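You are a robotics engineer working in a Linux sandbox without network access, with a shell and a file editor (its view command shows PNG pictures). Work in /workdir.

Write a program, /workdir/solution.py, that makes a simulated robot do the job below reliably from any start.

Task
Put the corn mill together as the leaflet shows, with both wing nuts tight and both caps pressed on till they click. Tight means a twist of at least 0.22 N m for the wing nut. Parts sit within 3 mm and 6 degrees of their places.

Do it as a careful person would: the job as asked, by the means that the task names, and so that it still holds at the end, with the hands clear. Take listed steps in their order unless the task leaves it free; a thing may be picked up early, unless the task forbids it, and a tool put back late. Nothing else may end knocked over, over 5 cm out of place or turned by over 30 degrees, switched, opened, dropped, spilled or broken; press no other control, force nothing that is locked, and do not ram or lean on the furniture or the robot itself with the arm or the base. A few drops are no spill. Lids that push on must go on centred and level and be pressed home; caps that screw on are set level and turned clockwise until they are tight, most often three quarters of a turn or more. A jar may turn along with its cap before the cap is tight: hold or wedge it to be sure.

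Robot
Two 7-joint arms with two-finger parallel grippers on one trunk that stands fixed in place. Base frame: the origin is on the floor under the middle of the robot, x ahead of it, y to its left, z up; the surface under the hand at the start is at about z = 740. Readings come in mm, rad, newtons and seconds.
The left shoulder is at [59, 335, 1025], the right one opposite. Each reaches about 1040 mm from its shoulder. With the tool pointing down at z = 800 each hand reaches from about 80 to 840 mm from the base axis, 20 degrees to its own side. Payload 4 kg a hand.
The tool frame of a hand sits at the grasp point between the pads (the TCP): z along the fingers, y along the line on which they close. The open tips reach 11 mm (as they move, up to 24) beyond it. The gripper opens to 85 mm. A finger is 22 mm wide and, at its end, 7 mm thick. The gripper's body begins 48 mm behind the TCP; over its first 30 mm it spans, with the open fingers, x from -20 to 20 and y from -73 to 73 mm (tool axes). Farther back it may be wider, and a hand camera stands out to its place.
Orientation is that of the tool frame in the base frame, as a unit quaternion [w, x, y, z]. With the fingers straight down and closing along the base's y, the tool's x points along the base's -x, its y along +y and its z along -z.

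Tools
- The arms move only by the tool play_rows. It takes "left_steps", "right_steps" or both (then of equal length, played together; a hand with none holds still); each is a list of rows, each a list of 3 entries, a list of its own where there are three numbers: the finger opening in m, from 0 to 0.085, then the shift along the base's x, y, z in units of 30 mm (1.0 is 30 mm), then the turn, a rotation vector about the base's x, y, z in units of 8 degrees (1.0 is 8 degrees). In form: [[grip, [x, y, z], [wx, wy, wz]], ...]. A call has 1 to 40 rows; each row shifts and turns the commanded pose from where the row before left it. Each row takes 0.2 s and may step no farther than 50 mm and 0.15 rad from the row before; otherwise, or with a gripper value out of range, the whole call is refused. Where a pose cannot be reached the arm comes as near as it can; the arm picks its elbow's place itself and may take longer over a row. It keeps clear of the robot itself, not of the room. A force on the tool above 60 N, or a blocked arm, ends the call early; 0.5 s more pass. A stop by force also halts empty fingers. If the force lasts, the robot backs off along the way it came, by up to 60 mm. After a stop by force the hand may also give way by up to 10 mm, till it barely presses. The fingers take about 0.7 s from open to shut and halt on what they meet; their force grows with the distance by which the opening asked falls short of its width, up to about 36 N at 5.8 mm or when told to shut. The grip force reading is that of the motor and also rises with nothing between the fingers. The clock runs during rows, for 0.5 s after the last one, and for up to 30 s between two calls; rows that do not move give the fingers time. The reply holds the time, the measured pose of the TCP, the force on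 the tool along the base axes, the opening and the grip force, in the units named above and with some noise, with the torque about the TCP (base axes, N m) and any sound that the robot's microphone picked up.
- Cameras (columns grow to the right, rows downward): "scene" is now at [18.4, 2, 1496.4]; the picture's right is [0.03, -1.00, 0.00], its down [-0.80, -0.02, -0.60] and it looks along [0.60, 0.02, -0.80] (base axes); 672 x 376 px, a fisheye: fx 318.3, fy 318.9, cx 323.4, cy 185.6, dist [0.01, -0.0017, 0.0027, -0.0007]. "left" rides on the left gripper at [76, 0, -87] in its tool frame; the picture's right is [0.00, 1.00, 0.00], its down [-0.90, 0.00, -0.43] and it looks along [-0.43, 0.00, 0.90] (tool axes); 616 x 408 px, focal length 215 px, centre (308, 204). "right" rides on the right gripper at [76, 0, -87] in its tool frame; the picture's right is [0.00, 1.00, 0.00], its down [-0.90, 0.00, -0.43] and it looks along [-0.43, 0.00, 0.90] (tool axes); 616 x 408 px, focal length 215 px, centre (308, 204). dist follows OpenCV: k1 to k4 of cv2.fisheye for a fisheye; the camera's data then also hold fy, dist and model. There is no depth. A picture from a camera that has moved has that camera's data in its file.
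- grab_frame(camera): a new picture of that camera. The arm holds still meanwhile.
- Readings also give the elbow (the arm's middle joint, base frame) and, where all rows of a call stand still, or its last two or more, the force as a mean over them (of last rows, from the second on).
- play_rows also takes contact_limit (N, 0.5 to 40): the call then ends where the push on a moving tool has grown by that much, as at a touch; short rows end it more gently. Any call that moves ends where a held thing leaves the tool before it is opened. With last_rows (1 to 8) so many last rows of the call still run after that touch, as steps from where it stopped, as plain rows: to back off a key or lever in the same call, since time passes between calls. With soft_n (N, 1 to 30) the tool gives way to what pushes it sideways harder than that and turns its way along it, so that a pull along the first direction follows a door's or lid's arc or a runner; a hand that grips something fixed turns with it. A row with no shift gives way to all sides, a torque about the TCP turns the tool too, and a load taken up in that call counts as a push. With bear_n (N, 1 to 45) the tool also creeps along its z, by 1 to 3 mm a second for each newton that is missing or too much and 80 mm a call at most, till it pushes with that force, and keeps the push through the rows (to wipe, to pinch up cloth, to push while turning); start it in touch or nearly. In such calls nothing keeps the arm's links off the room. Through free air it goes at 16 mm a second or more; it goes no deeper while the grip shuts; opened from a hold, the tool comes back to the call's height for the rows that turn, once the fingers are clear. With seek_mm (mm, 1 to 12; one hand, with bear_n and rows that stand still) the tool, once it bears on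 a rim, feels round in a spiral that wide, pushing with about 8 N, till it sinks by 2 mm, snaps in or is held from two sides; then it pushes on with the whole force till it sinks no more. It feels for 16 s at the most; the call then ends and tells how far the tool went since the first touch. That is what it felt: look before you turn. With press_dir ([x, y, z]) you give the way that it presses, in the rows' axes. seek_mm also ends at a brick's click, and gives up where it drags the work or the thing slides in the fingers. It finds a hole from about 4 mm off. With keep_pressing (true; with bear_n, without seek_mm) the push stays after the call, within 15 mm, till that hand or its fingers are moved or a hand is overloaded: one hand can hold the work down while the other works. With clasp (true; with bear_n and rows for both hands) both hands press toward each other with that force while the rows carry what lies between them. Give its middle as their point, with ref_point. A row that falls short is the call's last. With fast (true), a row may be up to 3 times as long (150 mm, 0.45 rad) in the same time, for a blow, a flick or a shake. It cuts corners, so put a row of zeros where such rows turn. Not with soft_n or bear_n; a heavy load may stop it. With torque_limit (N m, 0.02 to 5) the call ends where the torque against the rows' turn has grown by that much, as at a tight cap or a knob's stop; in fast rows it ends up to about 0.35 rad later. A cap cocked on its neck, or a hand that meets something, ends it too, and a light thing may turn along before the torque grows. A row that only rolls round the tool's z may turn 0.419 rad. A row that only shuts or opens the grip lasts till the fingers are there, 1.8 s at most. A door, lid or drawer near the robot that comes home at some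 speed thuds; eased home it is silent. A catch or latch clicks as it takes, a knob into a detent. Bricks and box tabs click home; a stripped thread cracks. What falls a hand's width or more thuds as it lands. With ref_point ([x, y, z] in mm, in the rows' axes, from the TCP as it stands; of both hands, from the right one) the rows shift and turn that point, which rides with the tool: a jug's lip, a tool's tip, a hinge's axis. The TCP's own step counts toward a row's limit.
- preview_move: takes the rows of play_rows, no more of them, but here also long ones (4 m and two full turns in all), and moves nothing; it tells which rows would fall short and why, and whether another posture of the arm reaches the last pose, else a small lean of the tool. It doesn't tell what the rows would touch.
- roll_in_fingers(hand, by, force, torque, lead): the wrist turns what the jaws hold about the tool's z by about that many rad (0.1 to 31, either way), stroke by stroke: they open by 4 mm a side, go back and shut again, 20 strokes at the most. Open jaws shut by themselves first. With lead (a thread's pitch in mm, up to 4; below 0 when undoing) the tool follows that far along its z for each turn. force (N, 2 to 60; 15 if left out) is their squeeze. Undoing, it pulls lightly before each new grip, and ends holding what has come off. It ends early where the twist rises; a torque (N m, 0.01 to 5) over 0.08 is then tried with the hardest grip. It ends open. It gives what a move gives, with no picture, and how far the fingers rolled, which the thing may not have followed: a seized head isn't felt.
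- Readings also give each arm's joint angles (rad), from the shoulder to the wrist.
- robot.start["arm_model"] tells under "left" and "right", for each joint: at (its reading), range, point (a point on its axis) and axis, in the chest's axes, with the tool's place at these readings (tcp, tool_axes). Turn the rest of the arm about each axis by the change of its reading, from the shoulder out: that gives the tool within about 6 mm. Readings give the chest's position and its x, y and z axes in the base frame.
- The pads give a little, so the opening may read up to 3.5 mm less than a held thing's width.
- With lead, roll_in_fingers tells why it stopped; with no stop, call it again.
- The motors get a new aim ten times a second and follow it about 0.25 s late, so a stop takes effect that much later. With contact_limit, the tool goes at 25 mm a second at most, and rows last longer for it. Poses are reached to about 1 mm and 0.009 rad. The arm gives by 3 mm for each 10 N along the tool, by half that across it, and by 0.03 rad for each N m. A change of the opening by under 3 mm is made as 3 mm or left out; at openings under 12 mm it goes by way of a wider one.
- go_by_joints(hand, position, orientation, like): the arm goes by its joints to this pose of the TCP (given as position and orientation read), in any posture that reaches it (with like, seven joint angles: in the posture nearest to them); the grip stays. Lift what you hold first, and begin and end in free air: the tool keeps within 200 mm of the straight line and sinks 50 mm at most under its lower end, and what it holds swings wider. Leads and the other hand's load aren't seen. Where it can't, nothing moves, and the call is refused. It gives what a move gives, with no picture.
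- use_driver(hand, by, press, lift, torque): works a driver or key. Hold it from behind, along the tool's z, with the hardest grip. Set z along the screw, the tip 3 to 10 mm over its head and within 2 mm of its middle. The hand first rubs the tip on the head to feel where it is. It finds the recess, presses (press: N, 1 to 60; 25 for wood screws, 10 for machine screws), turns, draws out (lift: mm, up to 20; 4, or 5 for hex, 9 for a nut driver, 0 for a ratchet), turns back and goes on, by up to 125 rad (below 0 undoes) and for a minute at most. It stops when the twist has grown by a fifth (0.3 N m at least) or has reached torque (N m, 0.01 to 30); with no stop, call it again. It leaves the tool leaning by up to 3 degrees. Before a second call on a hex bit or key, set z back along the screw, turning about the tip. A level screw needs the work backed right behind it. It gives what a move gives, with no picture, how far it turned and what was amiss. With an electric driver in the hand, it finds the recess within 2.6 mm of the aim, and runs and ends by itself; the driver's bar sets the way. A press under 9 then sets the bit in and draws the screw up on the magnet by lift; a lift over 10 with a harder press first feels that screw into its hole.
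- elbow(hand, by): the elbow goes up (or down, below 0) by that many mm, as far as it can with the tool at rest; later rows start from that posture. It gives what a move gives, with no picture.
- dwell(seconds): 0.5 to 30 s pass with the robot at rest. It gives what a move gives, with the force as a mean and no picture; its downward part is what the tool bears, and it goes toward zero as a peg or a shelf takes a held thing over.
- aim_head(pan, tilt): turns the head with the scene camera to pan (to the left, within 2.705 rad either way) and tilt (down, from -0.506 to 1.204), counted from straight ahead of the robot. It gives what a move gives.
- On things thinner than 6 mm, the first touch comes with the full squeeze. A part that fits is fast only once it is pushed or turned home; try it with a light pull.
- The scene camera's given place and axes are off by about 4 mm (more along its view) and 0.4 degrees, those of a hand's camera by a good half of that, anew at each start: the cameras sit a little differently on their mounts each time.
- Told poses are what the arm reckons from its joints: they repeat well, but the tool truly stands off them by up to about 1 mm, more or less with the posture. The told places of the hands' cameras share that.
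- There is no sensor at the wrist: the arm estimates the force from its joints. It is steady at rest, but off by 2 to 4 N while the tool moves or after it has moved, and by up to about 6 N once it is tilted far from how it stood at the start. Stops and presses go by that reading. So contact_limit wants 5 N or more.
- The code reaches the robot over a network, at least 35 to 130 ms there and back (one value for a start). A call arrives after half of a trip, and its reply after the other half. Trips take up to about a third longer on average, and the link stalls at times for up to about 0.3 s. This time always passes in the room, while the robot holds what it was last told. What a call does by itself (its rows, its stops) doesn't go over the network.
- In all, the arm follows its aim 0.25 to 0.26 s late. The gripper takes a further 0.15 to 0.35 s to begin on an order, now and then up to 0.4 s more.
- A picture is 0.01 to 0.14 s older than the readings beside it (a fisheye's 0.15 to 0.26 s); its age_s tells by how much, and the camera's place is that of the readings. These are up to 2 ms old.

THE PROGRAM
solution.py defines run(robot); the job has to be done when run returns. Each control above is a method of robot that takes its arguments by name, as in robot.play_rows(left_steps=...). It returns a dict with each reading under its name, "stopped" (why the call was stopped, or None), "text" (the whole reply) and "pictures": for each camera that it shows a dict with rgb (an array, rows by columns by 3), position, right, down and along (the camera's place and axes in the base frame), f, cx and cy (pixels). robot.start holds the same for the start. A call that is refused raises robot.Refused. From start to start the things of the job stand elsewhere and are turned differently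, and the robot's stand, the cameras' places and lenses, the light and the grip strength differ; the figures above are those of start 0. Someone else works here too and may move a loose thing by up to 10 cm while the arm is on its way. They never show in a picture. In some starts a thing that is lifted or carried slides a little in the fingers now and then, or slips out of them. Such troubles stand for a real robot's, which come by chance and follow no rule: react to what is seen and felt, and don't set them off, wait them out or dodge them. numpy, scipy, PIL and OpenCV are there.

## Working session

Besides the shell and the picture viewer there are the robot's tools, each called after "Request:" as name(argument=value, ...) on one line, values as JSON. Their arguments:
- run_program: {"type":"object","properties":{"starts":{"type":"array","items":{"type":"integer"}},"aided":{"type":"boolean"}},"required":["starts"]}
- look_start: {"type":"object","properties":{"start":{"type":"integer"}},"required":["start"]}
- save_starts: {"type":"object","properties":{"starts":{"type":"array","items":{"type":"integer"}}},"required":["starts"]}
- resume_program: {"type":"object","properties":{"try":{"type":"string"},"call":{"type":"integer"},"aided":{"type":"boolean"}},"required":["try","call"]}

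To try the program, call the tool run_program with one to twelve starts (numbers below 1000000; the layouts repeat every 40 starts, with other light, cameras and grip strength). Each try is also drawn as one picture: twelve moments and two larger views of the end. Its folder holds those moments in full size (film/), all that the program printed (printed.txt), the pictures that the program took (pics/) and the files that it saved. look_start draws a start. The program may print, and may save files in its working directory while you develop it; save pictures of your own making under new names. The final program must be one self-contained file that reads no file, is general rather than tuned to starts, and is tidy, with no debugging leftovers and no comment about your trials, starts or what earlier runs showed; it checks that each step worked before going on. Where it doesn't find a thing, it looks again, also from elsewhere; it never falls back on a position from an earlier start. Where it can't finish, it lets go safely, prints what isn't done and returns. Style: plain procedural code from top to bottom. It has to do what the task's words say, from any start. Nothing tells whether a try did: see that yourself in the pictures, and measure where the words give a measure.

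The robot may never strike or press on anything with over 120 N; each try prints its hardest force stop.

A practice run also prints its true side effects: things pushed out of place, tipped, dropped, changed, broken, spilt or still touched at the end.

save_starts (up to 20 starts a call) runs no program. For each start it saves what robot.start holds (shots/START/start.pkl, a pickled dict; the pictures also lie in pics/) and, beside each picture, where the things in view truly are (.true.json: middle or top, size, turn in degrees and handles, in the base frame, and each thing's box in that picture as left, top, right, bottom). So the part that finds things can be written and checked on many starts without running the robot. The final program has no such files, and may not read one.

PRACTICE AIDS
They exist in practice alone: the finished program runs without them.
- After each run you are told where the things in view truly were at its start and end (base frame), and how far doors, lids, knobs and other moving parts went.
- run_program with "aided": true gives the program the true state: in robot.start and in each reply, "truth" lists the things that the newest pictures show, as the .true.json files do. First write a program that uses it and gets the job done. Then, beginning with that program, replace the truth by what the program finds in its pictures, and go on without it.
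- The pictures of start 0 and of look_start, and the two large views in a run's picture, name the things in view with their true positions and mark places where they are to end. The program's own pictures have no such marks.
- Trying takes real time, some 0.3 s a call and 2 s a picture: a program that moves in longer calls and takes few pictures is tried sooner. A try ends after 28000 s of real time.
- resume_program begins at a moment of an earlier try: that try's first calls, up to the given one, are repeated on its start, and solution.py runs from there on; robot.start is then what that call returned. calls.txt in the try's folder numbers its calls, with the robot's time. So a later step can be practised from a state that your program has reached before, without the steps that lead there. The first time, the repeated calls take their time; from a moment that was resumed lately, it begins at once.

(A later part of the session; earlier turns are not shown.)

```bash
cd /workdir/dev; cat src/50_survey.py src/60_pick.py
```

```text
# ---------------------------------------------------------------- looking round

def things_of(job, kind):
    return [thing for thing in job['things'] if thing['kind'] == kind]


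def look_at(job, hand, target, distance, yaws, slants=(10, 20, 30)):
    """A list with a view of target from the first easy pose, empty if there is none."""
    tools = [eye_pose(target, distance, SIDES[hand] * yaw, lean, slant)
             for yaw in yaws for slant in slants for lean in (0, -15, 15, -30, 30)
             if -30 < slant - lean - CAMERA_LEAN < 1]
    cloud = obstacles(job)
    tools = [tool for tool in tools if tool[2, 3] > MAT + 0.62 * distance and clearance(cloud, tool, 85) > 25]
    costs = [strain(job['arms'][hand], tool) + 0.05 * i for i, tool in enumerate(tools)]
    if min(costs, default=np.inf) == np.inf:
        return []
    use_hand(job, hand)
    goal = tools[np.argmin(costs)]
    travel(job, hand, goal, None if job['loads'][hand] else 85.0)
    return [photograph(job, hand)] if length((tool_now(job, hand) - goal)[:3, 3]) < 60 else []


def look_round(job, target, distance):
    """Views of a point of the mill, slantwise from two sides that are about at a right angle."""
    views, side = [], 45
    for hand, _ in itertools.product(hands_in_turn(job), range(2)):
        if len(views) < 2:
            side = (yaw_of(views[0]['tool']) if views else side) + 90
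            yaws = SIDES[hand] * (side + np.array([0, 180, -20, 160, 20, 200]))
            views += look_at(job, hand, target, distance, yaws, (40, 25))
    if not views:
        raise Trouble('no hand gets a view of the mill')
    return views


def facing_robot(frame):
    """Of a pose and its half turn, the one whose x points to the robot's right."""
    return frame @ pose(yaw=180 * (yaw_of(frame) > 0))


def find_base(job, views):
    """The base's rough pose from the views, or from new ones of the head's camera."""
    for pan in (0.15, -0.3, 0.6, None):
        for _, frame in find_parts(views, 'base', 1, (250, -450, 950, 550), []):
            return facing_robot(frame)
        if pan is not None:
            ask(job, 'aim_head', pan=pan, tilt=0.95)
            views.append(make_view(ask(job, 'grab_frame', camera='scene')['pictures']['scene']))
    raise Trouble('the base of the mill is not in sight')


def look_over(job, hand):
    """Views of a hand's half of the mat; the base, seen from all round, corrects the camera's mount."""
    base = job['base']
    for _ in range(3):
        middle, wide, close = base['pose'][:3, 3], [], []
        for x, y in ((-150, 400), (40, 400), (40, 220), (-150, 220)):
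            wide += look_at(job, hand, middle + [x, y * SIDES[hand], 0], 330, range(180, 0, -30))
        for yaw in (270, 180, 90, 0):
            close += look_at(job, hand, middle - [20, 0, 0], 330, yaw + np.array([0, 20, -20, 40]), (15, 5, 25, -5))
        if not close:
            break
        frame = facing_robot(fit_resting(close, 'base', middle, [], None)[1])
        mount, base['pose'] = fit_mount(wide + close, 'base', frame)
        views = [dict(view, camera=view['camera'] @ mount) for view in wide + close]
        matches = [match([view], 'base', base['pose']) for view in views]
        note('mount', hand, mount[:3, 3], turn_between(np.eye(4), mount), base['pose'], np.array(matches))  # DBG
        if min(matches) > 0.3:
            job['mounts'][hand] = mount
            return views
        park(job, hand)
        base['pose'] = find_base(job, [])
    raise Trouble('the base of the mill cannot be measured')


def around(place, span):
    return (*(place[:2] - span), *(place[:2] + span))


def find_mat(views, base):
    frame = search(views[::2], 'mat', base, 120, 4, np.arange(-30, 30.1, 1.5), blur=2)
    return refine(views, 'mat', frame, [5, 5, 0, 0, 0, 2], reaches=(7, 5, 4, 3, 2, 2))


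def survey(job):
    """Finds the base, calibrates the hand cameras on it and finds the loose parts."""
    job['things'] = [{'kind': kind, 'pose': None, 'fitted': kind == 'base',
                      'last place': None, 'confirmed': False, 'misses': []}
                     for kind, look in LOOKS.items() for _ in range(look.count)]
    job['base'] = job['things'][0]
    pictures = job['robot'].start['pictures']
    views = [make_view(pictures['scene']), *(make_view(pictures[hand], tool_now(job, hand)) for hand in SIDES)]
    job['base']['pose'] = find_base(job, views)
    job['mat'] = find_mat(views, job['base']['pose'])
    choose_rests(job)
    views = look_over(job, 'right') + look_over(job, 'left')
    job['mat'] = find_mat(views, job['base']['pose'])
    outline = apply(job['mat'], HULLS['mat'])[:, :2]
    region = (*(outline.min(0) - 90), *(outline.max(0) + 90))
    for kind in list(LOOKS)[1:]:
        fallen = () if kind in SLENDER else ROLLS.get(kind)
        fits = find_parts(views, kind, LOOKS[kind].count, region, known_things(job), job['mat'], fallen)
        for thing, (_, frame) in zip(things_of(job, kind), fits):
            thing['pose'] = frame
            note('found', kind, _, frame, middle_of(kind, inverse(job['mat']) @ frame))  # DBG


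# ---------------------------------------------------------------- choosing a grasp

LEANS = (0, 10, -10, 20, -20, 30, -30, 38, -38)
STEEP_LEANS = (*LEANS, 25, 45, -45, -52, -59, -65)

# width: between the pads; low: of the finger tips over the part's foot; rim: how far from
# the axis a wall is gripped; yaws: the ways of gripping it, against its own yaw; skew:
# how far off these the pads still meet its hub; swing: how far it may have to be turned
# either way till its square fits; along: how far from its foot a fallen part is gripped,
# with low counted from what it lies on; give: how much closer the pads may come.
Hold = collections.namedtuple('Hold', 'width low rim yaws skew swing along leans give',
                              defaults=(0, tuple(range(0, 360, 15)), 0, 0, 0, LEANS, 2.5))
HOLDS = {
    'pan': Hold(3.2, 12, rim=74.5),
    'bed stone': Hold(26, 25.5, swing=50),
    'bush': Hold(22, 13),
    'spindle': Hold(6.9, 113.5, yaws=(0, 90, 180, 270)),
    'runner stone': Hold(55, 25.5, yaws=tuple(range(0, 360, 6)), swing=12),
    'worm': Hold(22, 8),
    'hopper': Hold(4.5, 45, rim=50.5),
    'tube': Hold(18, 96),
    'bridge': Hold(32, 0, yaws=(0, 180)),
    'washer': Hold(16, -5, yaws=(0, 180), leans=LEANS[:5]),
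    'wing nut': Hold(16.8, 2, yaws=(0, 180), skew=18),
    'crank': Hold(22, 5, yaws=(0, 180), skew=14, swing=10),
    'black cap': Hold(20.8, 3),
    'grip': Hold(24, 20),
    'blue cap': Hold(14.4, 3),
}
WING_TIPS = [Hold(37, 6, yaws=(90, 270)), Hold(37, 11.2, yaws=(90, 270), leans=LEANS[:3])]
SELF_RIGHTING = ('wing nut', *CAPS)
FLAT_WASHER = Hold(16, -1, along=1, leans=(0,))
FALLEN_GRIPS = {'wing nut': (37, 16), 'bush': (22, 17), 'worm': (22, 18), 'grip': (24, 28), 'tube': (18, 104),
                'spindle': (6.9, 121), 'black cap': (20.8, 13), 'blue cap': (14.4, 12)}

# yaw: against the part's own; side: picks a bowl's wall, or an edge of the pads; gap: on the way in.
Grasp = collections.namedtuple('Grasp', 'hand hold yaw lean side gap')


def holds_of(kind, frame):
    """The holds that suit a part as it rests, the best first."""
    if is_lying(frame):
        width, along = FALLEN_GRIPS[kind]
        across = Hold(width, 1, yaws=(90, 270), along=along, leans=STEEP_LEANS)
        by_ends = Hold(HEIGHTS[kind], 1, yaws=(0, 180), along=HEIGHTS[kind] / 2, give=9 if kind == 'wing nut' else 2.5)
        return [across, by_ends] if kind in SMALL and abs(frame[2, 2]) < 0.5 else [across]
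    if kind == 'washer' and lowest(kind, frame) < MAT + 3.5:
        return [FLAT_WASHER]
    return [HOLDS[kind], *WING_TIPS] if kind == 'wing nut' else [HOLDS[kind]]


def sides_of(kind, hold, lean):
    """A bowl is gripped by either wall, a small part also near an edge of the pads."""
    if hold.rim:
        return 1, -1
    if kind not in (*SMALL, 'tube') or abs(lean) > 20:
        return 0,
    return (0, 1, -1, 1.6, -1.6) if hold.along else (0, 1, -1)


def floor_of(kind, frame, hold):
    return lowest(kind, frame) if hold.along else frame[2, 3]


def grasp_pose(kind, frame, grasp):
    """The tool's pose for gripping a part that rests at frame."""
    hold, yaw, lean = grasp.hold, heading_of(frame) + grasp.yaw, np.radians(grasp.lean)
    height = hold.low + 6 * np.cos(lean) + 11 * abs(np.sin(lean))
    point = np.r_[apply(frame, (hold.along or height) * UP)[:2], floor_of(kind, frame, hold) + height]
    aside = [0, grasp.side * hold.rim, 0] if hold.rim else [6 * grasp.side or 3.6 * np.sign(lean), 0, 0]
    return tool_pose(point + apply(pose(yaw=yaw), aside), yaw, grasp.lean) @ pose(z=6 - tip_reach(hold.width))


def grasps_of(job, thing):
    """All ways to grip a part, each with a cost of its own, the cheapest first."""
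    kind, frame, ways = thing['kind'], thing['pose'], []
    own = heading_of(frame)
    first = 0 if LOOKS[kind].period or is_lying(frame) else yaw_of(job['mat']) + 90 - own
    for rank, hold in enumerate(holds_of(kind, frame)):
        for hand, yaw, skew in itertools.product(SIDES, hold.yaws, {-hold.skew, 0, hold.skew}):
            yaw += first + skew
            cost = 3 * rank + 0.4 * (hand != job['at work']) + abs(skew) / 10
            cost += 0 if hold.along else 10 * abs(frame[:3, 2] @ pose(yaw=own + yaw)[:3, 1])
            cost += sum(3 * (abs(wrap(own + yaw - missed, period)) < 40)
                        for missed in thing['misses'] for period in (180, 360))
            for lean, margin in itertools.product(hold.leans, (20, 8)):
                more = (lean / 22) ** 2 + 20 / margin + 3 * (kind == 'spindle' and lean < 0)
                ways += [(cost + more + 2 * abs(side), Grasp(hand, hold, yaw, lean, side, hold.width + margin))
                         for side in sides_of(kind, hold, lean)]
    return sorted(ways)


def leaflet_cloud(job):
    """Points on the slope behind the mat where the leaflet may lean."""
    along, high = np.mgrid[-400:400:20, 0:280:20].reshape(2, -1)
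    return apply(job['mat'], np.c_[along, 125 + 0.55 * high, high])


def surroundings(job, thing, place, level):
    """The points of the mat and of the other things that are near a place and over a level.

    A leaning spindle counts as upright, since a part that is threaded on it draws it so.
    """
    things = [(kind, pose(*frame[:3, 3], yaw_of(frame)) if kind == 'spindle' and not is_lying(frame) else frame)
              for kind, frame in known_things(job, thing)]
    cloud = np.vstack([apply(job['mat'], MAT_CLOUD), *(apply(frame, HULLS[kind]) for kind, frame in things)])
    return cloud[(cloud[:, 2] > level) & (length(cloud[:, :2] - place[:2]) < 340)]


def pose_cost(job, hand, tool, lift, gaps, cloud):
    """How awkward it is to come straight down to a pose from lift above it; inf if impossible."""
    arm = job['arms'][hand]
    if hand_depths(tool, gaps[0])[2:].min() < MAT + 4 or not -67 < lean_of(tool) < 47:
        return np.inf
    cost = max(strain(arm, tool), strain(arm, shifted(tool, lift * UP)))
    if cost == np.inf:
        return cost
    room = min(clearance(cloud, shifted(tool, up * UP), gap) for gap in gaps for up in (0, 25, 60))
    if room < 0.5:
        return np.inf
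    return cost + 12 / room + max(0, 20 - clearance(leaflet_cloud(job), tool, max(gaps))) / 6


def spins_of(kind, key):
    """The turns that a key allows (any, if it is 0), with their costs: the crank would have to be swung back."""
    return {spin: 10 + abs(wrap(spin)) / 30 if kind == 'crank' and spin else 0 for spin in range(0, 360, key or 15)}


def seat_cost(job, hand, hold, tool, seat, lift, cloud):
    """Like pose_cost, with room to turn the part to and fro on its seat."""
    tools = [turned(tool, turn * UP, seat[:3, 3]) for turn in {-hold.swing, 0, hold.swing}]
    return max(pose_cost(job, hand, tool, lift, [hold.width, hold.width + 12], cloud) for tool in tools)


def cheapest(plans):
    return min(plans, key=lambda plan: plan[0])


def plan_grasp(job, thing, seat, key, lift):
    """The cost, grasp and end pose of the easiest way to bring a part down from lift over seat."""
    kind, frame = thing['kind'], thing['pose']
    hold = holds_of(kind, frame)[0]
    here, there = (surroundings(job, thing, place[:3, 3], floor_of(kind, place, hold) + max(hold.low - 1, 1))
                   for place in (frame, seat))
    if kind == 'crank':
        here = np.vstack([here, apply(frame, HULLS[kind][HULLS[kind][:, 2] > 25])])
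    ends = [(turned(seat, spin * UP, middle_of(kind, seat)), cost) for spin, cost in spins_of(kind, key).items()]
    best, placing = (np.inf, None, None), {}
    for picking, grasp in grasps_of(job, thing):
        if picking >= best[0]:
            break
        hand, tool = grasp.hand, grasp_pose(kind, frame, grasp)
        picking += pose_cost(job, hand, tool, 60, [grasp.hold.width, grasp.gap], here)
        for end, cost in ends if picking < best[0] else []:
            final = end @ inverse(frame) @ tool
            if grasp.hold.along and grasp.side and hand_depths(final, grasp.hold.width)[0] < lowest(kind, end):
                continue
            name = (hand, grasp.hold, grasp.side, round(yaw_of(final) / 3), round(lean_of(final) / 2))
            if name not in placing:
                placing[name] = seat_cost(job, hand, grasp.hold, final, end, lift, there)
            cost += picking + placing[name] + abs(wrap(yaw_of(final) - yaw_of(tool))) / 900
            if cost < best[0]:
                best = (cost, grasp, end)
    note('   plan', kind, best[0], best[1] and best[1]._replace(hold=best[1].hold.width), best[2])  # DBG
    return best


# ---------------------------------------------------------------- picking a part

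def views_of(job, place, distance):
    """Views of a place from above and from three sides."""
    hands = sorted(SIDES, reverse=bool(place[1] < job['base']['pose'][1, 3]))
    views = []
    for hand, yaws in itertools.product(hands, ((180, 150, 210), (90, 60, 30), (270, 240, 0))):
        if hand == hands[0] or len(views) < 2:
            views += look_at(job, hand, place, distance, yaws) or look_at(job, hand, place, distance + 110, yaws)
    return views


def seek_again(job, thing):
    """Looks for a part that is not where it was: round that place, then all over the mat."""
    kind, last, fits = thing['kind'], thing['pose'], []
    if last is not None:
        thing['pose'], thing['last place'] = None, middle_of(kind, last)
    places = [apply(job['mat'], [x, y, 0]) for x in (380, 190, 0, -190, -380) for y in (-150, 40)]
    if thing['last place'] is not None:
        near = np.r_[thing['last place'][:2], MAT]
        places = [near, *sorted(places, key=lambda place: length(place - near))]
    places = places[:DBG.get('places', 99)]  # DBG
    for place in places:
        views = views_of(job, place, 270 + HEIGHTS[kind])
        if views:
            fits += find_parts(views, kind, 1, around(place, 175), known_things(job), job['mat'], ROLLS.get(kind))
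        note('   seek', kind, place, [view['n'] for view in views], *fits[-1:])  # DBG
        if fits and best_fit(fits)[0] > SURE:
            break
    if not fits:
        raise Trouble(f'the {kind} is not to be found')
    thing['pose'] = best_fit(fits)[1]
    thing['confirmed'] = last is not None and length((thing['pose'] - last)[:3, 3]) < 4
    if not thing['confirmed']:
        thing['misses'] = []


def sight(job, thing, views):
    """Measures a loose part anew, with two views also how it rests; tells if it is still there."""
    kind, known = thing['kind'], known_things(job, thing)
    lying = is_lying(thing['pose'])
    fit = fit_near(views, kind, thing['pose'], (-4, 0, 4) if LOOKS[kind].period or lying else (0,), known)
    if len(views) > 1:
        fits = [fit_askew(views, kind, fit, known)]
        if lying or fits[0][0] < SURE:
            rolls = (0, *ROLLS.get(kind, ()))
            score, frame = fit_resting(views, kind, middle_of(kind, fit[1]), known, job['mat'], rolls)
            fits.append((score - 0.1, frame))
        fit = best_fit(fits)
    matches = [match([view], kind, fit[1], known) for view in views]
    note('   sight', kind, [view['n'] for view in views], round(fit[0], 2), np.array(matches), fit[1], (fit[1] - thing['pose'])[:3, 3])  # DBG
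    if fit[0] < (FAIR if len(views) > 1 else 0.7 * FAIR) or matches[-1] < 0.3 * matches[0]:
        return thing['confirmed']
    thing['pose'] = fit[1]
    return True


def side_look(job, hand, tool, gap, offsets):
    """A free pose higher up than the given one, and to its side by one of the offsets."""
    arm, cloud = job['arms'][hand], obstacles(job)
    tools = [within_reach(arm, shifted(tool, up * UP + offset * tool[:3, 1]))
             for up in (60, 100, 140, 180) for offset in offsets]
    costs = [min(strain(arm, trial), 50) + trial[2, 3] / 30
             + max(0, 25 - clearance(cloud, trial, gap, job['loads'][hand])) ** 2 / 5 for trial in tools]
    return tools[np.argmin(costs)]


def is_holding(job, hand, hold):
    return hold.width - hold.give < gap_now(job, hand) < hold.width + 3


def approach(job, thing, grasp, hover):
    """Brings the hand over a part, looking at it on the way; tells if it rests as was planned for."""
    kind, hand, planned, views = thing['kind'], grasp.hand, thing['pose'], []
    offset = 75 + HEIGHTS[kind] / 2 * (not is_lying(planned))
    for _ in range(2):
        tool = shifted(grasp_pose(kind, thing['pose'], grasp), hover * UP)
        goal = tool if views else side_look(job, hand, tool, grasp.gap, (offset, -offset))
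        if not travel(job, hand, goal, grasp.gap) and (views or not travel(job, hand, tool, grasp.gap)):
            thing['misses'].append(yaw_of(tool))
            return False
        views.append(photograph(job, hand))
        if not sight(job, thing, views):
            seek_again(job, thing)
            return False
        if length(turn_between(planned, thing['pose'])) > 12:
            return False
    return length(middle_of(kind, thing['pose']) - middle_of(kind, planned)) < 6


def gripped_pose(job, thing, view):
    """Where a part is once the pads have shut on it and set it square."""
    kind, frame, tool = thing['kind'], thing['pose'], view['tool']
    axis, closing = frame[:3, 2], tool[:3, 1]
    square = np.degrees(np.cross(axis, unit(axis - (axis @ closing) * closing)))
    frame = turned(frame, square, apply(tool, [0, 0, 18]))
    frame = refine_resting([view], kind, frame, known_things(job, thing), 1.7)
    if kind == 'spindle':
        frame = turned(frame, wrap(yaw_of(tool) - heading_of(frame), 90) * UP, apply(frame, 121 * UP))
    return frame


def pick(job, thing, grasp):
    """Takes a part; tells if it has it, or if that has to be tried again."""
    kind, hand, hold = thing['kind'], grasp.hand, grasp.hold
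    use_hand(job, hand)
    hover = min(np.ptp(apply(thing['pose'], HULLS[kind])[:, 2]) - hold.low + 14, 58)
    if not approach(job, thing, grasp, hover):
        return False
    tool = grasp_pose(kind, thing['pose'], grasp)
    move(job, hand, shifted(tool, hover * UP))
    if descend(job, hand, tool):
        rise(job, hand, 1.5)
    if tool_now(job, hand)[2, 3] < tool[2, 3] + 4:
        set_grip(job, hand, 0.0)
    thing['confirmed'] = False
    if not is_holding(job, hand, hold):
        note('   missed', kind, gap_now(job, hand), tool_now(job, hand)[:3, 3] - tool[:3, 3], photograph(job, hand)['n'])  # DBG
        thing['misses'].append(yaw_of(tool))
        set_grip(job, hand, max(grasp.gap, gap_now(job, hand)))
        rise(job, hand, hover)
        if len(thing['misses']) == 2:
            seek_again(job, thing)
        return False
    view = photograph(job, hand)
    frame = gripped_pose(job, thing, view)
    note('   gripped', kind, view['n'], gap_now(job, hand), 'moved', (frame - thing['pose'])[:3, 3], 'held', (inverse(view['tool']) @ frame)[:3, 3], round(match([view], kind, frame), 2))  # DBG
    thing.update({'hold': hold, 'held': inverse(view['tool']) @ frame, 'taken from': frame, 'slid': 0.0})
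    job['loads'][hand] = thing
    rise(job, hand, 40, 8)
    if not is_holding(job, hand, hold):
        lose_load(job, hand)
    return True


def let_go(job, hand, back):
    """Opens the fingers a little and draws the hand straight up by back."""
    thing, job['loads'][hand] = job['loads'][hand], None
    set_grip(job, hand, thing['hold'].width + 12)
    rise(job, hand, back)


def set_down(job, hand, goal):
    """Sets the held part down at a pose on the mat."""
    thing = job['loads'][hand]
    if not travel(job, hand, shifted(goal @ inverse(thing['held']), 40 * UP)):
        raise Trouble(f"the {thing['kind']} cannot be set down")
    follow_load(job, hand, photograph(job, hand))
    descend(job, hand, shifted(goal @ inverse(thing['held']), -(1.5 + thing['slid']) * UP))
    if thing['kind'] not in SMALL and thing['pose'][2, 3] > goal[2, 3] + 3:
        bear(job, hand, 8, seek_mm=4)
    let_go(job, hand, 50)
    thing['pose'] = goal


def free_spots(job, kind):
    """Three places on the mat with room for a part, far from other things and near the mill."""
    known, cloud = known_things(job), np.vstack([obstacles(job), apply(job['mat'], MAT_CLOUD)])[::3]
    costs = {}
    for x, y in itertools.product(range(-400, 401, 20), range(-180, 61, 20)):
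        place = apply(job['mat'], [x, y, 0])
        room = (length((cloud - place)[:, :2]) - 0.4 * (cloud[:, 2] - MAT)).min() - RADII[kind]
        room = min(room, length(place - job['base']['pose'][:3, 3]) - RADII['pan'] - RADII[kind] - 20)
        if room > 8 + HEIGHTS[kind] / 3 and not is_taken(place, known):
            costs[tuple(place)] = np.hypot(x, y + 120) / 15 - min(room, 30 + HEIGHTS[kind] / 3)
    spots = []
    for place in map(np.array, sorted(costs, key=costs.get)):
        if all(length(place - spot) > 110 for spot in spots):
            spots.append(place)
    return spots[:3]


def better_rests(kind, frame):
    """The rolls, best first, at which a part can be put down, each with its key for spins."""
    if kind not in ('spindle', 'washer'):
        yield 0, 0
    if is_lying(frame):
        if kind in SELF_RIGHTING:
            yield 25, 0
        yield 90, 180
        yield roll_of(frame), 180


def plan_turning(job, thing, goal, key):
    """Like plan_grasp; a part that stands on its head can be tipped over toward any side."""
    frame, plans = thing['pose'], []
    for turn in range(0, 360, 30 if frame[2, 2] < -0.95 and goal[2, 2] < 0.5 else 360):
        thing['pose'] = frame @ pose(yaw=turn)
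        plans.append((*plan_grasp(job, thing, goal, key, 50), thing['pose']))
    *plan, thing['pose'] = cheapest(plans)
    return plan


def lay_out(job, thing):
    """Stands a part in the open, or lays it so that it can be stood up next; tells if there is a way to."""
    kind = thing['kind']
    for (roll, key), spot in itertools.product(better_rests(kind, thing['pose']), free_spots(job, kind)):
        _, grasp, goal = plan_turning(job, thing, resting(kind, spot, MAT, roll), key)
        if grasp:
            if pick(job, thing, grasp):
                set_down(job, grasp.hand, goal)
                thing['misses'] = []
                if not is_lying(goal):
                    thing['pose'] = pose(*spot, heading_of(goal))
            return True
    return False


def loose_near(job, place, reach):
    """The loose parts that come within reach of a place, the nearest first."""
    loose = [thing for thing in job['things'] if not thing['fitted'] and thing['pose'] is not None]
    depths = [depth_within(place, thing['kind'], thing['pose']) for thing in loose]
    return [loose[i] for i in np.argsort(depths)[::-1] if depths[i] > -reach]


def rearrange(job, thing):
    """Makes a part easier to take by laying it out, or else one of its neighbours."""
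    others = [other for other in loose_near(job, middle_of(thing['kind'], thing['pose']), 110) if other is not thing]
    if not any(lay_out(job, mover) for mover in [thing, *others]):
        raise Trouble(f"no hand can bring the {thing['kind']} to its place")


def clear_round_mill(job):
    """Lays out the parts that stand where the pan is to go, or too near for the fingers."""
    for _ in range(5):
        middle = job['base']['pose'][:3, 3]
        near = [thing for thing in loose_near(job, middle, RADII['pan'] + 18) if thing['kind'] in SMALL]
        if not any(lay_out(job, thing) for thing in near + loose_near(job, middle, RADII['pan'] + 5)):
            return
```

```bash
cd /workdir/dev; cat src/70_fit_on.py src/90_job.py
```

```text
# ---------------------------------------------------------------- fitting a part

# on: the part that guides it; x: where along that part; mouth and seat: heights over the
# base's foot at which its foot meets the guide and ends; key: between turns that fit.
Step = collections.namedtuple('Step', 'kind on x mouth seat key')
STEPS = [
    Step('pan', 'base', 0, 24, 16, 0),
    Step('bed stone', 'base', 0, 32, 24, 0),
    Step('bush', 'bed stone', 0, 62, 50, 0),
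    Step('spindle', 'bush', 0, 70, 48, 90),
    Step('runner stone', 'spindle', 0, 168, 48, 90),
    Step('worm', 'spindle', 0, 192, 88, 0),
    Step('hopper', 'runner stone', 0, 86, 72, 0),
    Step('tube', 'base', -POST_X, 165, 16, 0),
    Step('tube', 'base', POST_X, 165, 16, 0),
    Step('bridge', 'spindle', 0, 192, 138, 180),
    Step('bush', 'spindle', 0, 192, 136, 0),
    Step('washer', 'base', -POST_X, 165, 148.5, 0),
    Step('washer', 'base', POST_X, 165, 148.5, 0),
    Step('wing nut', 'base', -POST_X, 165, 157.2, 0),
    Step('wing nut', 'base', POST_X, 165, 157.2, 0),
    Step('crank', 'spindle', 0, 192, 160, 90),
    Step('black cap', 'spindle', 0, 192, 182, 0),
    Step('grip', 'crank', PIN_X, 236, 182, 0),
    Step('blue cap', 'crank', PIN_X, 236, 226, 0),
]


def fitted_things(job, *kinds):
    return [thing for thing in job['things'] if thing['fitted'] and thing['kind'] in kinds]


def guide_of(job, step):
    return min(fitted_things(job, step.on), key=lambda thing: thing['pose'][2, 3])


def on_loose_spindle(job, step):
    """Till its upper bush is in, the spindle can lean."""
    return step.on == 'spindle' and len(fitted_things(job, 'bush')) < 2


def seat_pose(job, step, height):
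    """The upright pose on the guide at a height over the base's foot.

    A part meets a leaning spindle at its tip, and then draws it upright.
    """
    guide, base = guide_of(job, step)['pose'] @ pose(step.x), job['base']['pose']
    place = apply(guide, (base[2, 3] + height - guide[2, 3]) * UP)
    if on_loose_spindle(job, step):
        share = np.interp(step.mouth - height, (17, 22), (1, 0))
        place = share * apply(guide, HEIGHTS['spindle'] * UP) + (1 - share) * base[:3, 3]
    turn = wrap(yaw_of(guide) - yaw_of(base), 90) if step.on == 'spindle' and HOLDS[step.kind].swing else 0
    return pose(*place[:2], base[2, 3] + height, yaw_of(base) + turn)


def hover_height(job, step):
    """The height over the base's foot at which the part is clear of all that is under it."""
    mill = [apply(thing['pose'], HULLS[thing['kind']]) for thing in fitted_things(job, *LOOKS)]
    seat = seat_pose(job, step, step.mouth)
    cloud = apply(inverse(seat), np.vstack(mill))
    cloud = cloud[(cloud[:, 2] > 0) & (length(cloud[:, :2]) < RADII[step.kind] + 6)]
    under = [point[2] for point in cloud if depth_within(point, step.kind, np.eye(4)) > -6]
    return step.mouth + max(under, default=0) + 20


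def carry_along(things, before, after):
    for thing in things:
        thing['pose'] = after @ inverse(before) @ thing['pose']


def measure_group(job, things, views, slack, followers=()):
    """Fits things that move as one, the first of them setting the axes, and moves followers along."""
    (kind, frame), *riders = [(thing['kind'], thing['pose']) for thing in things]
    fitted = refine(views, kind, frame, slack, known_things(job, *things), frame, riders=riders)
    note('   measured', kind, views[-1]['n'], apply(fitted, [PIN_X * (kind == 'crank'), 0, HEIGHTS[kind]]) - apply(frame, [PIN_X * (kind == 'crank'), 0, HEIGHTS[kind]]), fitted if kind == 'base' else inverse(job['base']['pose']) @ fitted, round(match(views, kind, fitted, known_things(job, *things)), 2))  # DBG
    carry_along(followers or things, frame, fitted)


def measure_base(job, views):
    measure_group(job, fitted_things(job, 'base', 'bridge'), views, [1, 1, 0, 0, 0, 0.3], fitted_things(job, *LOOKS))


def find_lean(job):
    """Looks at the loose spindle with an empty hand, and measures how it leans in its lower bush."""
    spindle, pivot = things_of(job, 'spindle')[0], 10
    views = look_round(job, apply(spindle['pose'], 115 * UP), 230)
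    measure_base(job, views)
    upright = pose(*job['base']['pose'][:2, 3], spindle['pose'][2, 3], yaw_of(spindle['pose']))
    line = np.arange(-0.25, 0.25, 0.004)
    slopes, scores = np.array(list(itertools.product(line, line, [0]))), 0
    for view in views:
        edges = visible_edges(view, 'spindle', upright, known_things(job, spindle))
        scores += edge_scores(view, edges, upright, slopes[:, None] * (edges[:, 2:3] - pivot), 0.8)
    spindle['pose'] = turned(upright, np.degrees(np.cross(UP, slopes[scores.argmax()])), apply(upright, pivot * UP))
    note('   lean', [view['n'] for view in views], slopes[scores.argmax()][:2] * 133, match(views, 'spindle', spindle['pose'], known_things(job, spindle)), match(views, 'spindle', upright, known_things(job, spindle)))  # DBG


def crank_group(job):
    return fitted_things(job, 'crank', 'grip', 'blue cap')


def measure_crank(job, views):
    measure_group(job, crank_group(job), views, [0.5, 0.5, 0.3, 0.7, 0.5, 1.5])


def find_crank(job):
    """Looks at the crank with an empty hand, and measures how it is turned."""
    group = crank_group(job)
    views = look_round(job, apply(group[0]['pose'], [26, 0, 25]), 260)
    measure_base(job, views)
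    frame = group[0]['pose']
    level = pose(*job['base']['pose'][:2, 3], frame[2, 3], yaw_of(frame))
    carry_along(group, frame, search(views, 'crank', level, 0, 1, range(-60, 61, 2), known_things(job, *group)))
    measure_crank(job, views)


def measure_mill(job, step, views):
    """Measures the mill, then the part of it that guides the next one."""
    guide = guide_of(job, step)
    measure_base(job, views)
    if step.on == 'crank':
        measure_crank(job, views)
    elif step.on == 'spindle':
        if not on_loose_spindle(job, step):
            measure_group(job, [guide], views, [0.1, 0.1, 0, 0.3, 0.3, 3])
    elif step.on != 'base':
        measure_group(job, [guide], views, [0.7, 0.7, 0, 0, 0, 0])
    elif step.x:
        post = guide['pose'] @ pose(step.x)
        frame = refine(views, 'post', post, [0.5, 0.5, 0, 0, 0, 0], known_things(job, guide), reaches=(2, 1.5, 1.5))
        note('   post', (frame - post)[:2, 3], round(match(views, 'post', frame, known_things(job, guide)), 2))  # DBG
        carry_along(fitted_things(job, *LOOKS), post, frame)


def mill_has_moved(job, hand, views):
    """If the views do not show the base in its place, looks for it from higher up."""
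    frame, others = job['base']['pose'], known_things(job, job['base'])
    if match(views, 'base', refine_resting(views, 'base', frame, others, 1), others) > 0.2:
        return False
    views = [view for yaws in ((180, 150, 210), (90, 60, 30)) for view in look_at(job, hand, frame[:3, 3], 520, yaws)]
    if not views:
        return True
    found = search(views, 'base', frame, 120, 4, range(-40, 41, 2), blur=1.6)
    found = refine_resting(views, 'base', found, [])
    note('   mill moved?', found, (found - frame)[:2, 3], match(views, 'base', found), match(views, 'base', frame))  # DBG
    if match(views, 'base', found) > match(views, 'base', frame) + 0.1:
        carry_along(fitted_things(job, *LOOKS), frame, found)
    return True


def follow_load(job, hand, view, floor=TABLE):
    """Checks that the part is still in the fingers, and if it has slid (down to floor at most) or tipped."""
    thing, tool = job['loads'][hand], view['tool']
    if not is_holding(job, hand, thing['hold']):
        lose_load(job, hand)
    kind, frame, views, others = thing['kind'], tool @ thing['held'], [dict(view, load=[])], known_things(job)
    most = np.clip(lowest(kind, frame) - floor + 1.5, 1, 16)
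    stayed, slid = (search(views, kind, frame, 0, 1, others=others, lifts=lifts, blur=0.5)
                    for lifts in (np.arange(-1, 1.1, 0.5), np.arange(6, -most, -0.5)))
    note('   load', view['n'], 'slide', (slid - frame)[2, 3], 'gain', round(match(views, kind, slid, others) - match(views, kind, stayed, others), 2), 'SLID' * int(match(views, kind, slid, others) > match(views, kind, stayed, others) + 0.17))  # DBG
    if match(views, kind, slid, others) > match(views, kind, stayed, others) + 0.17:
        thing['slid'] = max(thing['slid'] + frame[2, 3] - slid[2, 3], 0.0)
        frame = slid
    if RADII[kind] > 45:
        slack, pads = [2, 0.2, 1, 3, 3, 2 * bool(LOOKS[kind].period)], pose(*apply(tool, [0, 0, 18]), yaw_of(tool))
        tipped = refine(views, kind, frame, slack, others, pads, (8, 7, 6, 5, 4, 3, 3, 2, 2))
        if match(views, kind, tipped, others) > match(views, kind, frame, others) + 0.1:
            note('   TIPPED', turn_between(frame, tipped), (tipped - frame)[:3, 3], match(views, kind, tipped, others), match(views, kind, frame, others))  # DBG
            frame = tipped
    thing['pose'], thing['held'] = frame, inverse(tool) @ frame


def load_pose(job, hand):
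    return tool_now(job, hand) @ job['loads'][hand]['held']


def load_height(job, hand):
    return load_pose(job, hand)[2, 3] - job['base']['pose'][2, 3]


def tool_for(job, hand, step, spin, height):
    """The tool's pose that has the held part on its guide at a height."""
    return seat_pose(job, step, height) @ pose(yaw=spin) @ inverse(job['loads'][hand]['held'])


def easiest_spin(job, hand, step):
    """The held part's turn against its seat that suits the hand best."""
    thing, seat = job['loads'][hand], seat_pose(job, step, step.seat)
    cloud = surroundings(job, thing, seat[:3, 3], seat[2, 3] + max(thing['hold'].low, 1))
    lift, costs = hover_height(job, step) - step.seat, spins_of(step.kind, step.key or 5)
    for spin in costs:
        tool = tool_for(job, hand, step, spin, step.seat)
        costs[spin] += seat_cost(job, hand, thing['hold'], tool, seat, lift, cloud)
        costs[spin] += abs(wrap(yaw_of(tool) - yaw_of(tool_now(job, hand)))) / 900
    if min(costs.values()) == np.inf:
        thing['misses'].append(yaw_of(thing['taken from'] @ inverse(thing['held'])))
        raise Trouble(f'the {step.kind} sits badly in the fingers')
    return min(costs, key=costs.get)


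def bring_over(job, hand, step):
    """Brings the part over its place and measures both; returns its turn against the seat's own."""
    for checked in (False, True):
        spin = easiest_spin(job, hand, step)
        tool, views = tool_for(job, hand, step, spin, hover_height(job, step)), []
        if step.on == 'crank':
            travel(job, hand, side_look(job, hand, tool, gap_now(job, hand), (75, -75)))
            views.append(photograph(job, hand))
        if not travel(job, hand, tool):
            raise Trouble('the hand did not get over the mill')
        views.append(photograph(job, hand))
        follow_load(job, hand, views[-1])
        if checked or not mill_has_moved(job, hand, views):
            measure_mill(job, step, views)
            return spin


def end_height(step):
    """A washer is let go early, since the finger tips stand out under it."""
    return step.seat + 7 * (step.kind == 'washer')


def is_down(job, hand, step):
    """A part that sinks past its seat has gone down beside its guide."""
    off = length((load_pose(job, hand) - seat_pose(job, step, step.seat))[:2, 3])
    least = step.seat - job['loads'][hand]['slid'] - (3.5 if step.kind == 'blue cap' else 7)
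    return least < load_height(job, hand) < end_height(step) + 3 and off < 4.5


def lower(job, hand, step, spin, keep_aside=0):
    """Lowers the part along its guide till it bears on something, coming back to the guide's axis."""
    end = end_height(step)
    least = end - (9 if step.on == 'crank' else 5) - job['loads'][hand]['slid']
    for _ in range(4):
        start = load_height(job, hand)
        aside = (job['aims'][hand] - tool_for(job, hand, step, spin, start))[:3, 3] * [1, 1, 0]
        heights = np.r_[np.arange(start - 3, end + 4, -3), np.arange(min(start - 1, end + 4), least, -1), least]
        path = [shifted(tool_for(job, hand, step, spin, height), aside * share)
                for height, share in zip(heights, np.linspace(1, keep_aside, len(heights)))]
        stopped = play(job, hand, rows_along([job['aims'][hand], *path], job['grip'][hand]), contact_limit=9)
        note('   lower', step.seat, '->', round(load_height(job, hand), 1), (load_pose(job, hand) - seat_pose(job, step, load_height(job, hand)))[:2, 3])  # DBG
        if not stopped or is_down(job, hand, step) or load_height(job, hand) > start - 1.5:
            return


def peck(job, hand, step, spin):
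    """Tries places round the aim, lifting between them, so that the crank is not dragged along."""
    for angle in range(0, 360, 90):
        if not is_down(job, hand, step):
            rise(job, hand, step.mouth + 4 - load_height(job, hand))
            move(job, hand, shifted(tool_for(job, hand, step, spin, step.mouth + 4), 1.3 * pose(yaw=angle)[:3, 0]))
            lower(job, hand, step, spin, keep_aside=1)
    return is_down(job, hand, step)


def twist(job, hand, swing):
    """Turns the held part to and fro under a light push till its square drops in."""
    height, start = load_height(job, hand), yaw_of(job['aims'][hand])
    for end in np.repeat([swing, -swing, 0], 2):
        aim, middle = job['aims'][hand], load_pose(job, hand)[:3, 3]
        turn = wrap(start + end - yaw_of(aim))
        if abs(turn) > 2 and load_height(job, hand) > height - 4:
            turns = np.linspace(0, turn, min(int(abs(turn) / 2) + 2, 41))
            path = [turned(aim, part * UP, middle) for part in turns]
            bear(job, hand, 8, rows_along(path, job['grip'][hand]), torque_limit=0.3)
    return wrap(yaw_of(job['aims'][hand]) - start)


def work_down(job, hand, step, spin):
    """Takes the part down its guide, feeling its way where it catches; tells if it got to its seat."""
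    move(job, hand, tool_for(job, hand, step, spin, hover_height(job, step) - 14))
    catches, swing = 0, HOLDS[step.kind].swing
    while catches < 2:
        height = load_height(job, hand)
        lower(job, hand, step, spin)
        follow_load(job, hand, photograph(job, hand), job['base']['pose'][2, 3] + step.seat)
        if step.kind == 'blue cap':
            return peck(job, hand, step, spin)
        if not is_down(job, hand, step) and swing:
            spin += twist(job, hand, min(swing * (1 + 2 * catches), 50))
        if not is_down(job, hand, step):
            bear(job, hand, 10, seek_mm=4)
            note('   sought', round(load_height(job, hand), 1), (load_pose(job, hand) - seat_pose(job, step, load_height(job, hand)))[:2, 3])  # DBG
        if is_down(job, hand, step):
            return True
        catches += load_height(job, hand) > height - 3
    return False


def set_true(job, hand, step):
    """Brings a part that can still shift on its seat back to the mill's axis, and square with the base."""
    frame, base = load_pose(job, hand), job['base']['pose']
    turn = wrap(yaw_of(base) - yaw_of(frame), step.key) if step.key else 0
    shift = (base - frame)[:3, 3] * [1, 1, 0] * (step.kind != 'crank')
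    note('   true', shift[:2], turn)  # DBG
    if abs(turn) > 1.5 or length(shift) > 1.5:
        rise(job, hand, 2)
        glide(job, hand, shifted(turned(job['aims'][hand], turn * UP, frame[:3, 3]), shift), 6, contact_limit=15)
        descend(job, hand, shifted(job['aims'][hand], -2 * UP))


def slide_on(job, hand, step):
    """Threads the held part on its guide and takes it down to its seat; a firm guide is tried twice."""
    for _ in range(1 if on_loose_spindle(job, step) else 2):
        if work_down(job, hand, step, bring_over(job, hand, step)):
            if step.kind in ('runner stone', 'worm', 'hopper', 'crank'):
                set_true(job, hand, step)
            return
        rise(job, hand, hover_height(job, step) - load_height(job, hand), 6)
    raise Trouble(f'the {step.kind} does not go down')


def is_on_seat(job, hand, step, thing):
    """Measures the mill with its new part; if that does not show from above, looks from the sides."""
    over = job['aims'][hand]
    for offsets in ((), (80,), (-80,)):
        if offsets:
            travel(job, hand, side_look(job, hand, over, gap_now(job, hand), offsets))
        views, others = [photograph(job, hand)], known_things(job, thing)
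        measure_mill(job, step, views)
        if step.kind != 'bridge':
            lean = 1.0 * (step.kind == 'spindle')
            measure_group(job, [thing], views, [0.7, 0.7, 0, lean, lean, 2 * bool(LOOKS[step.kind].period)])
        frame = search(views, step.kind, thing['pose'], 1, 1, others=others, lifts=range(-2, 3), blur=0.5)
        note('   home', views[0]['n'], likeness(views, step.kind, frame, others))  # DBG
        if likeness(views, step.kind, frame, others) > 0.35:
            return True
    return False


def leave_on_seat(job, hand, step):
    """Lets the part go and sees that it is home."""
    thing, guide = job['loads'][hand], guide_of(job, step)
    frame = pose(*seat_pose(job, step, step.seat)[:3, 3], yaw_of(thing['pose']))
    if step.on == 'crank':
        frame[:3, :3] = guide['pose'][:3, :3]
    if on_loose_spindle(job, step):
        driver = frame if step.kind == 'runner stone' else guide['pose']
        guide['pose'] = pose(*frame[:2, 3], guide['pose'][2, 3], yaw_of(driver))
    let_go(job, hand, 25)
    thing['pose'], thing['fitted'] = frame, True
    if not is_on_seat(job, hand, step, thing):
        thing.update({'pose': None, 'fitted': False, 'last place': frame[:3, 3]})
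        raise Trouble(f'the {step.kind} is not on its seat')
    job['placed'].append(thing)


# ---------------------------------------------------------------- the job

MOST_MISHAPS = 5


def plan_fitting(job, thing, step):
    """The cost and grasp for bringing a part to its seat; a small one has to stand for that."""
    if is_lying(thing['pose']) and thing['kind'] in SMALL:
        return np.inf, None
    seat = seat_pose(job, step, step.seat)
    return plan_grasp(job, thing, seat, step.key, hover_height(job, step) - step.seat)[:2]


def fetch(job, step):
    """Picks up a loose part for the step; tells with which hand."""
    loose = [thing for thing in things_of(job, step.kind) if not thing['fitted']]
    for _ in range(14):
        for thing in loose:
            unseen = all(other['pose'] is None for other in loose)
            if thing['pose'] is None and (unseen or thing['last place'] is not None):
                seek_again(job, thing)
        plans = [(*plan_fitting(job, thing, step), thing) for thing in loose if thing['pose'] is not None]
        _, grasp, thing = cheapest(plans)
        if grasp is None:
            rearrange(job, thing)
        elif pick(job, thing, grasp):
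            return grasp.hand
    raise Trouble(f'the {step.kind} could not be picked up')


def put_back(job, hand):
    """Sets the held part down: a small one in the open, else where it was taken from."""
    thing = job['loads'][hand]
    kind, goals = thing['kind'], [thing['taken from']]
    if kind in SMALL and not is_lying(goals[0]):
        goals = [pose(*spot, yaw) for spot in free_spots(job, kind) for yaw in range(0, 360, 30)] or goals
    costs = [seat_cost(job, hand, thing['hold'], goal @ inverse(thing['held']), goal, 40,
                       surroundings(job, thing, goal[:3, 3], MAT + 1)) for goal in goals]
    set_down(job, hand, goals[np.argmin(costs)] if min(costs) < np.inf else thing['taken from'])


def empty_hands(job):
    for hand in SIDES:
        if job['loads'][hand]:
            put_back(job, hand)


def place_part(job, step):
    """Brings the step's part to its seat."""
    if step.kind == 'pan':
        clear_round_mill(job)
    elif step.on == 'crank':
        find_crank(job)
    elif on_loose_spindle(job, step):
        find_lean(job)
    hand = fetch(job, step)
    checkpoint(job, step)  # DBG
    if step.kind == CAPS[0]:
        job['sounds'] = []
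    slide_on(job, hand, step)
    leave_on_seat(job, hand, step)
    rise(job, hand, max(hover_height(job, step) - step.seat - 25, 10), 25)


def do_step(job):
    """Does the next step, or what is left of it."""
    step = STEPS[job['done']]
    empty_hands(job)
    checkpoint(job, step)  # DBG
    if len(job['placed']) == job['done']:
        place_part(job, step)
    if step.kind == 'wing nut':
        screw_down(job, job['placed'][-1])
    elif step.kind in CAPS:
        snap_on(job, job['placed'][-1])
    if step.kind in ('crank', 'blue cap'):
        swing_crank(job)
    job['done'] += 1


def assemble(job):
    """Goes through the steps, with new tries after a mishap."""
    mishaps = collections.Counter()
    while job['done'] < len(STEPS):
        try:
            do_step(job)
        except Trouble as trouble:
            note('TROUBLE', trouble, photograph(job, job['at work'])['n'])  # DBG
            mishaps[job['done']] += 1
            if mishaps[job['done']] > MOST_MISHAPS:
                raise
            print(f'Trying again: {trouble}.')


def clear_hands(job):
    """Sets down what is still held and takes both hands away from the work."""
    try:
        empty_hands(job)
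        for hand in SIDES:
            if job['arms'][hand]['rest'] is not None:
                park(job, hand)
    except (Trouble, job['robot'].Refused) as trouble:
        print(f'The hands are not clear: {trouble}.')


def run(robot):
    job = new_job(robot)
    try:
        survey(job)
        assemble(job)
        print('The mill is together, both wing nuts are tight and both caps have clicked.')
    except (Trouble, robot.Refused) as trouble:
        print(f"Stopped: {trouble}. Not done: {', '.join(step.kind for step in STEPS[job['done']:])}.")
    clear_hands(job)
```

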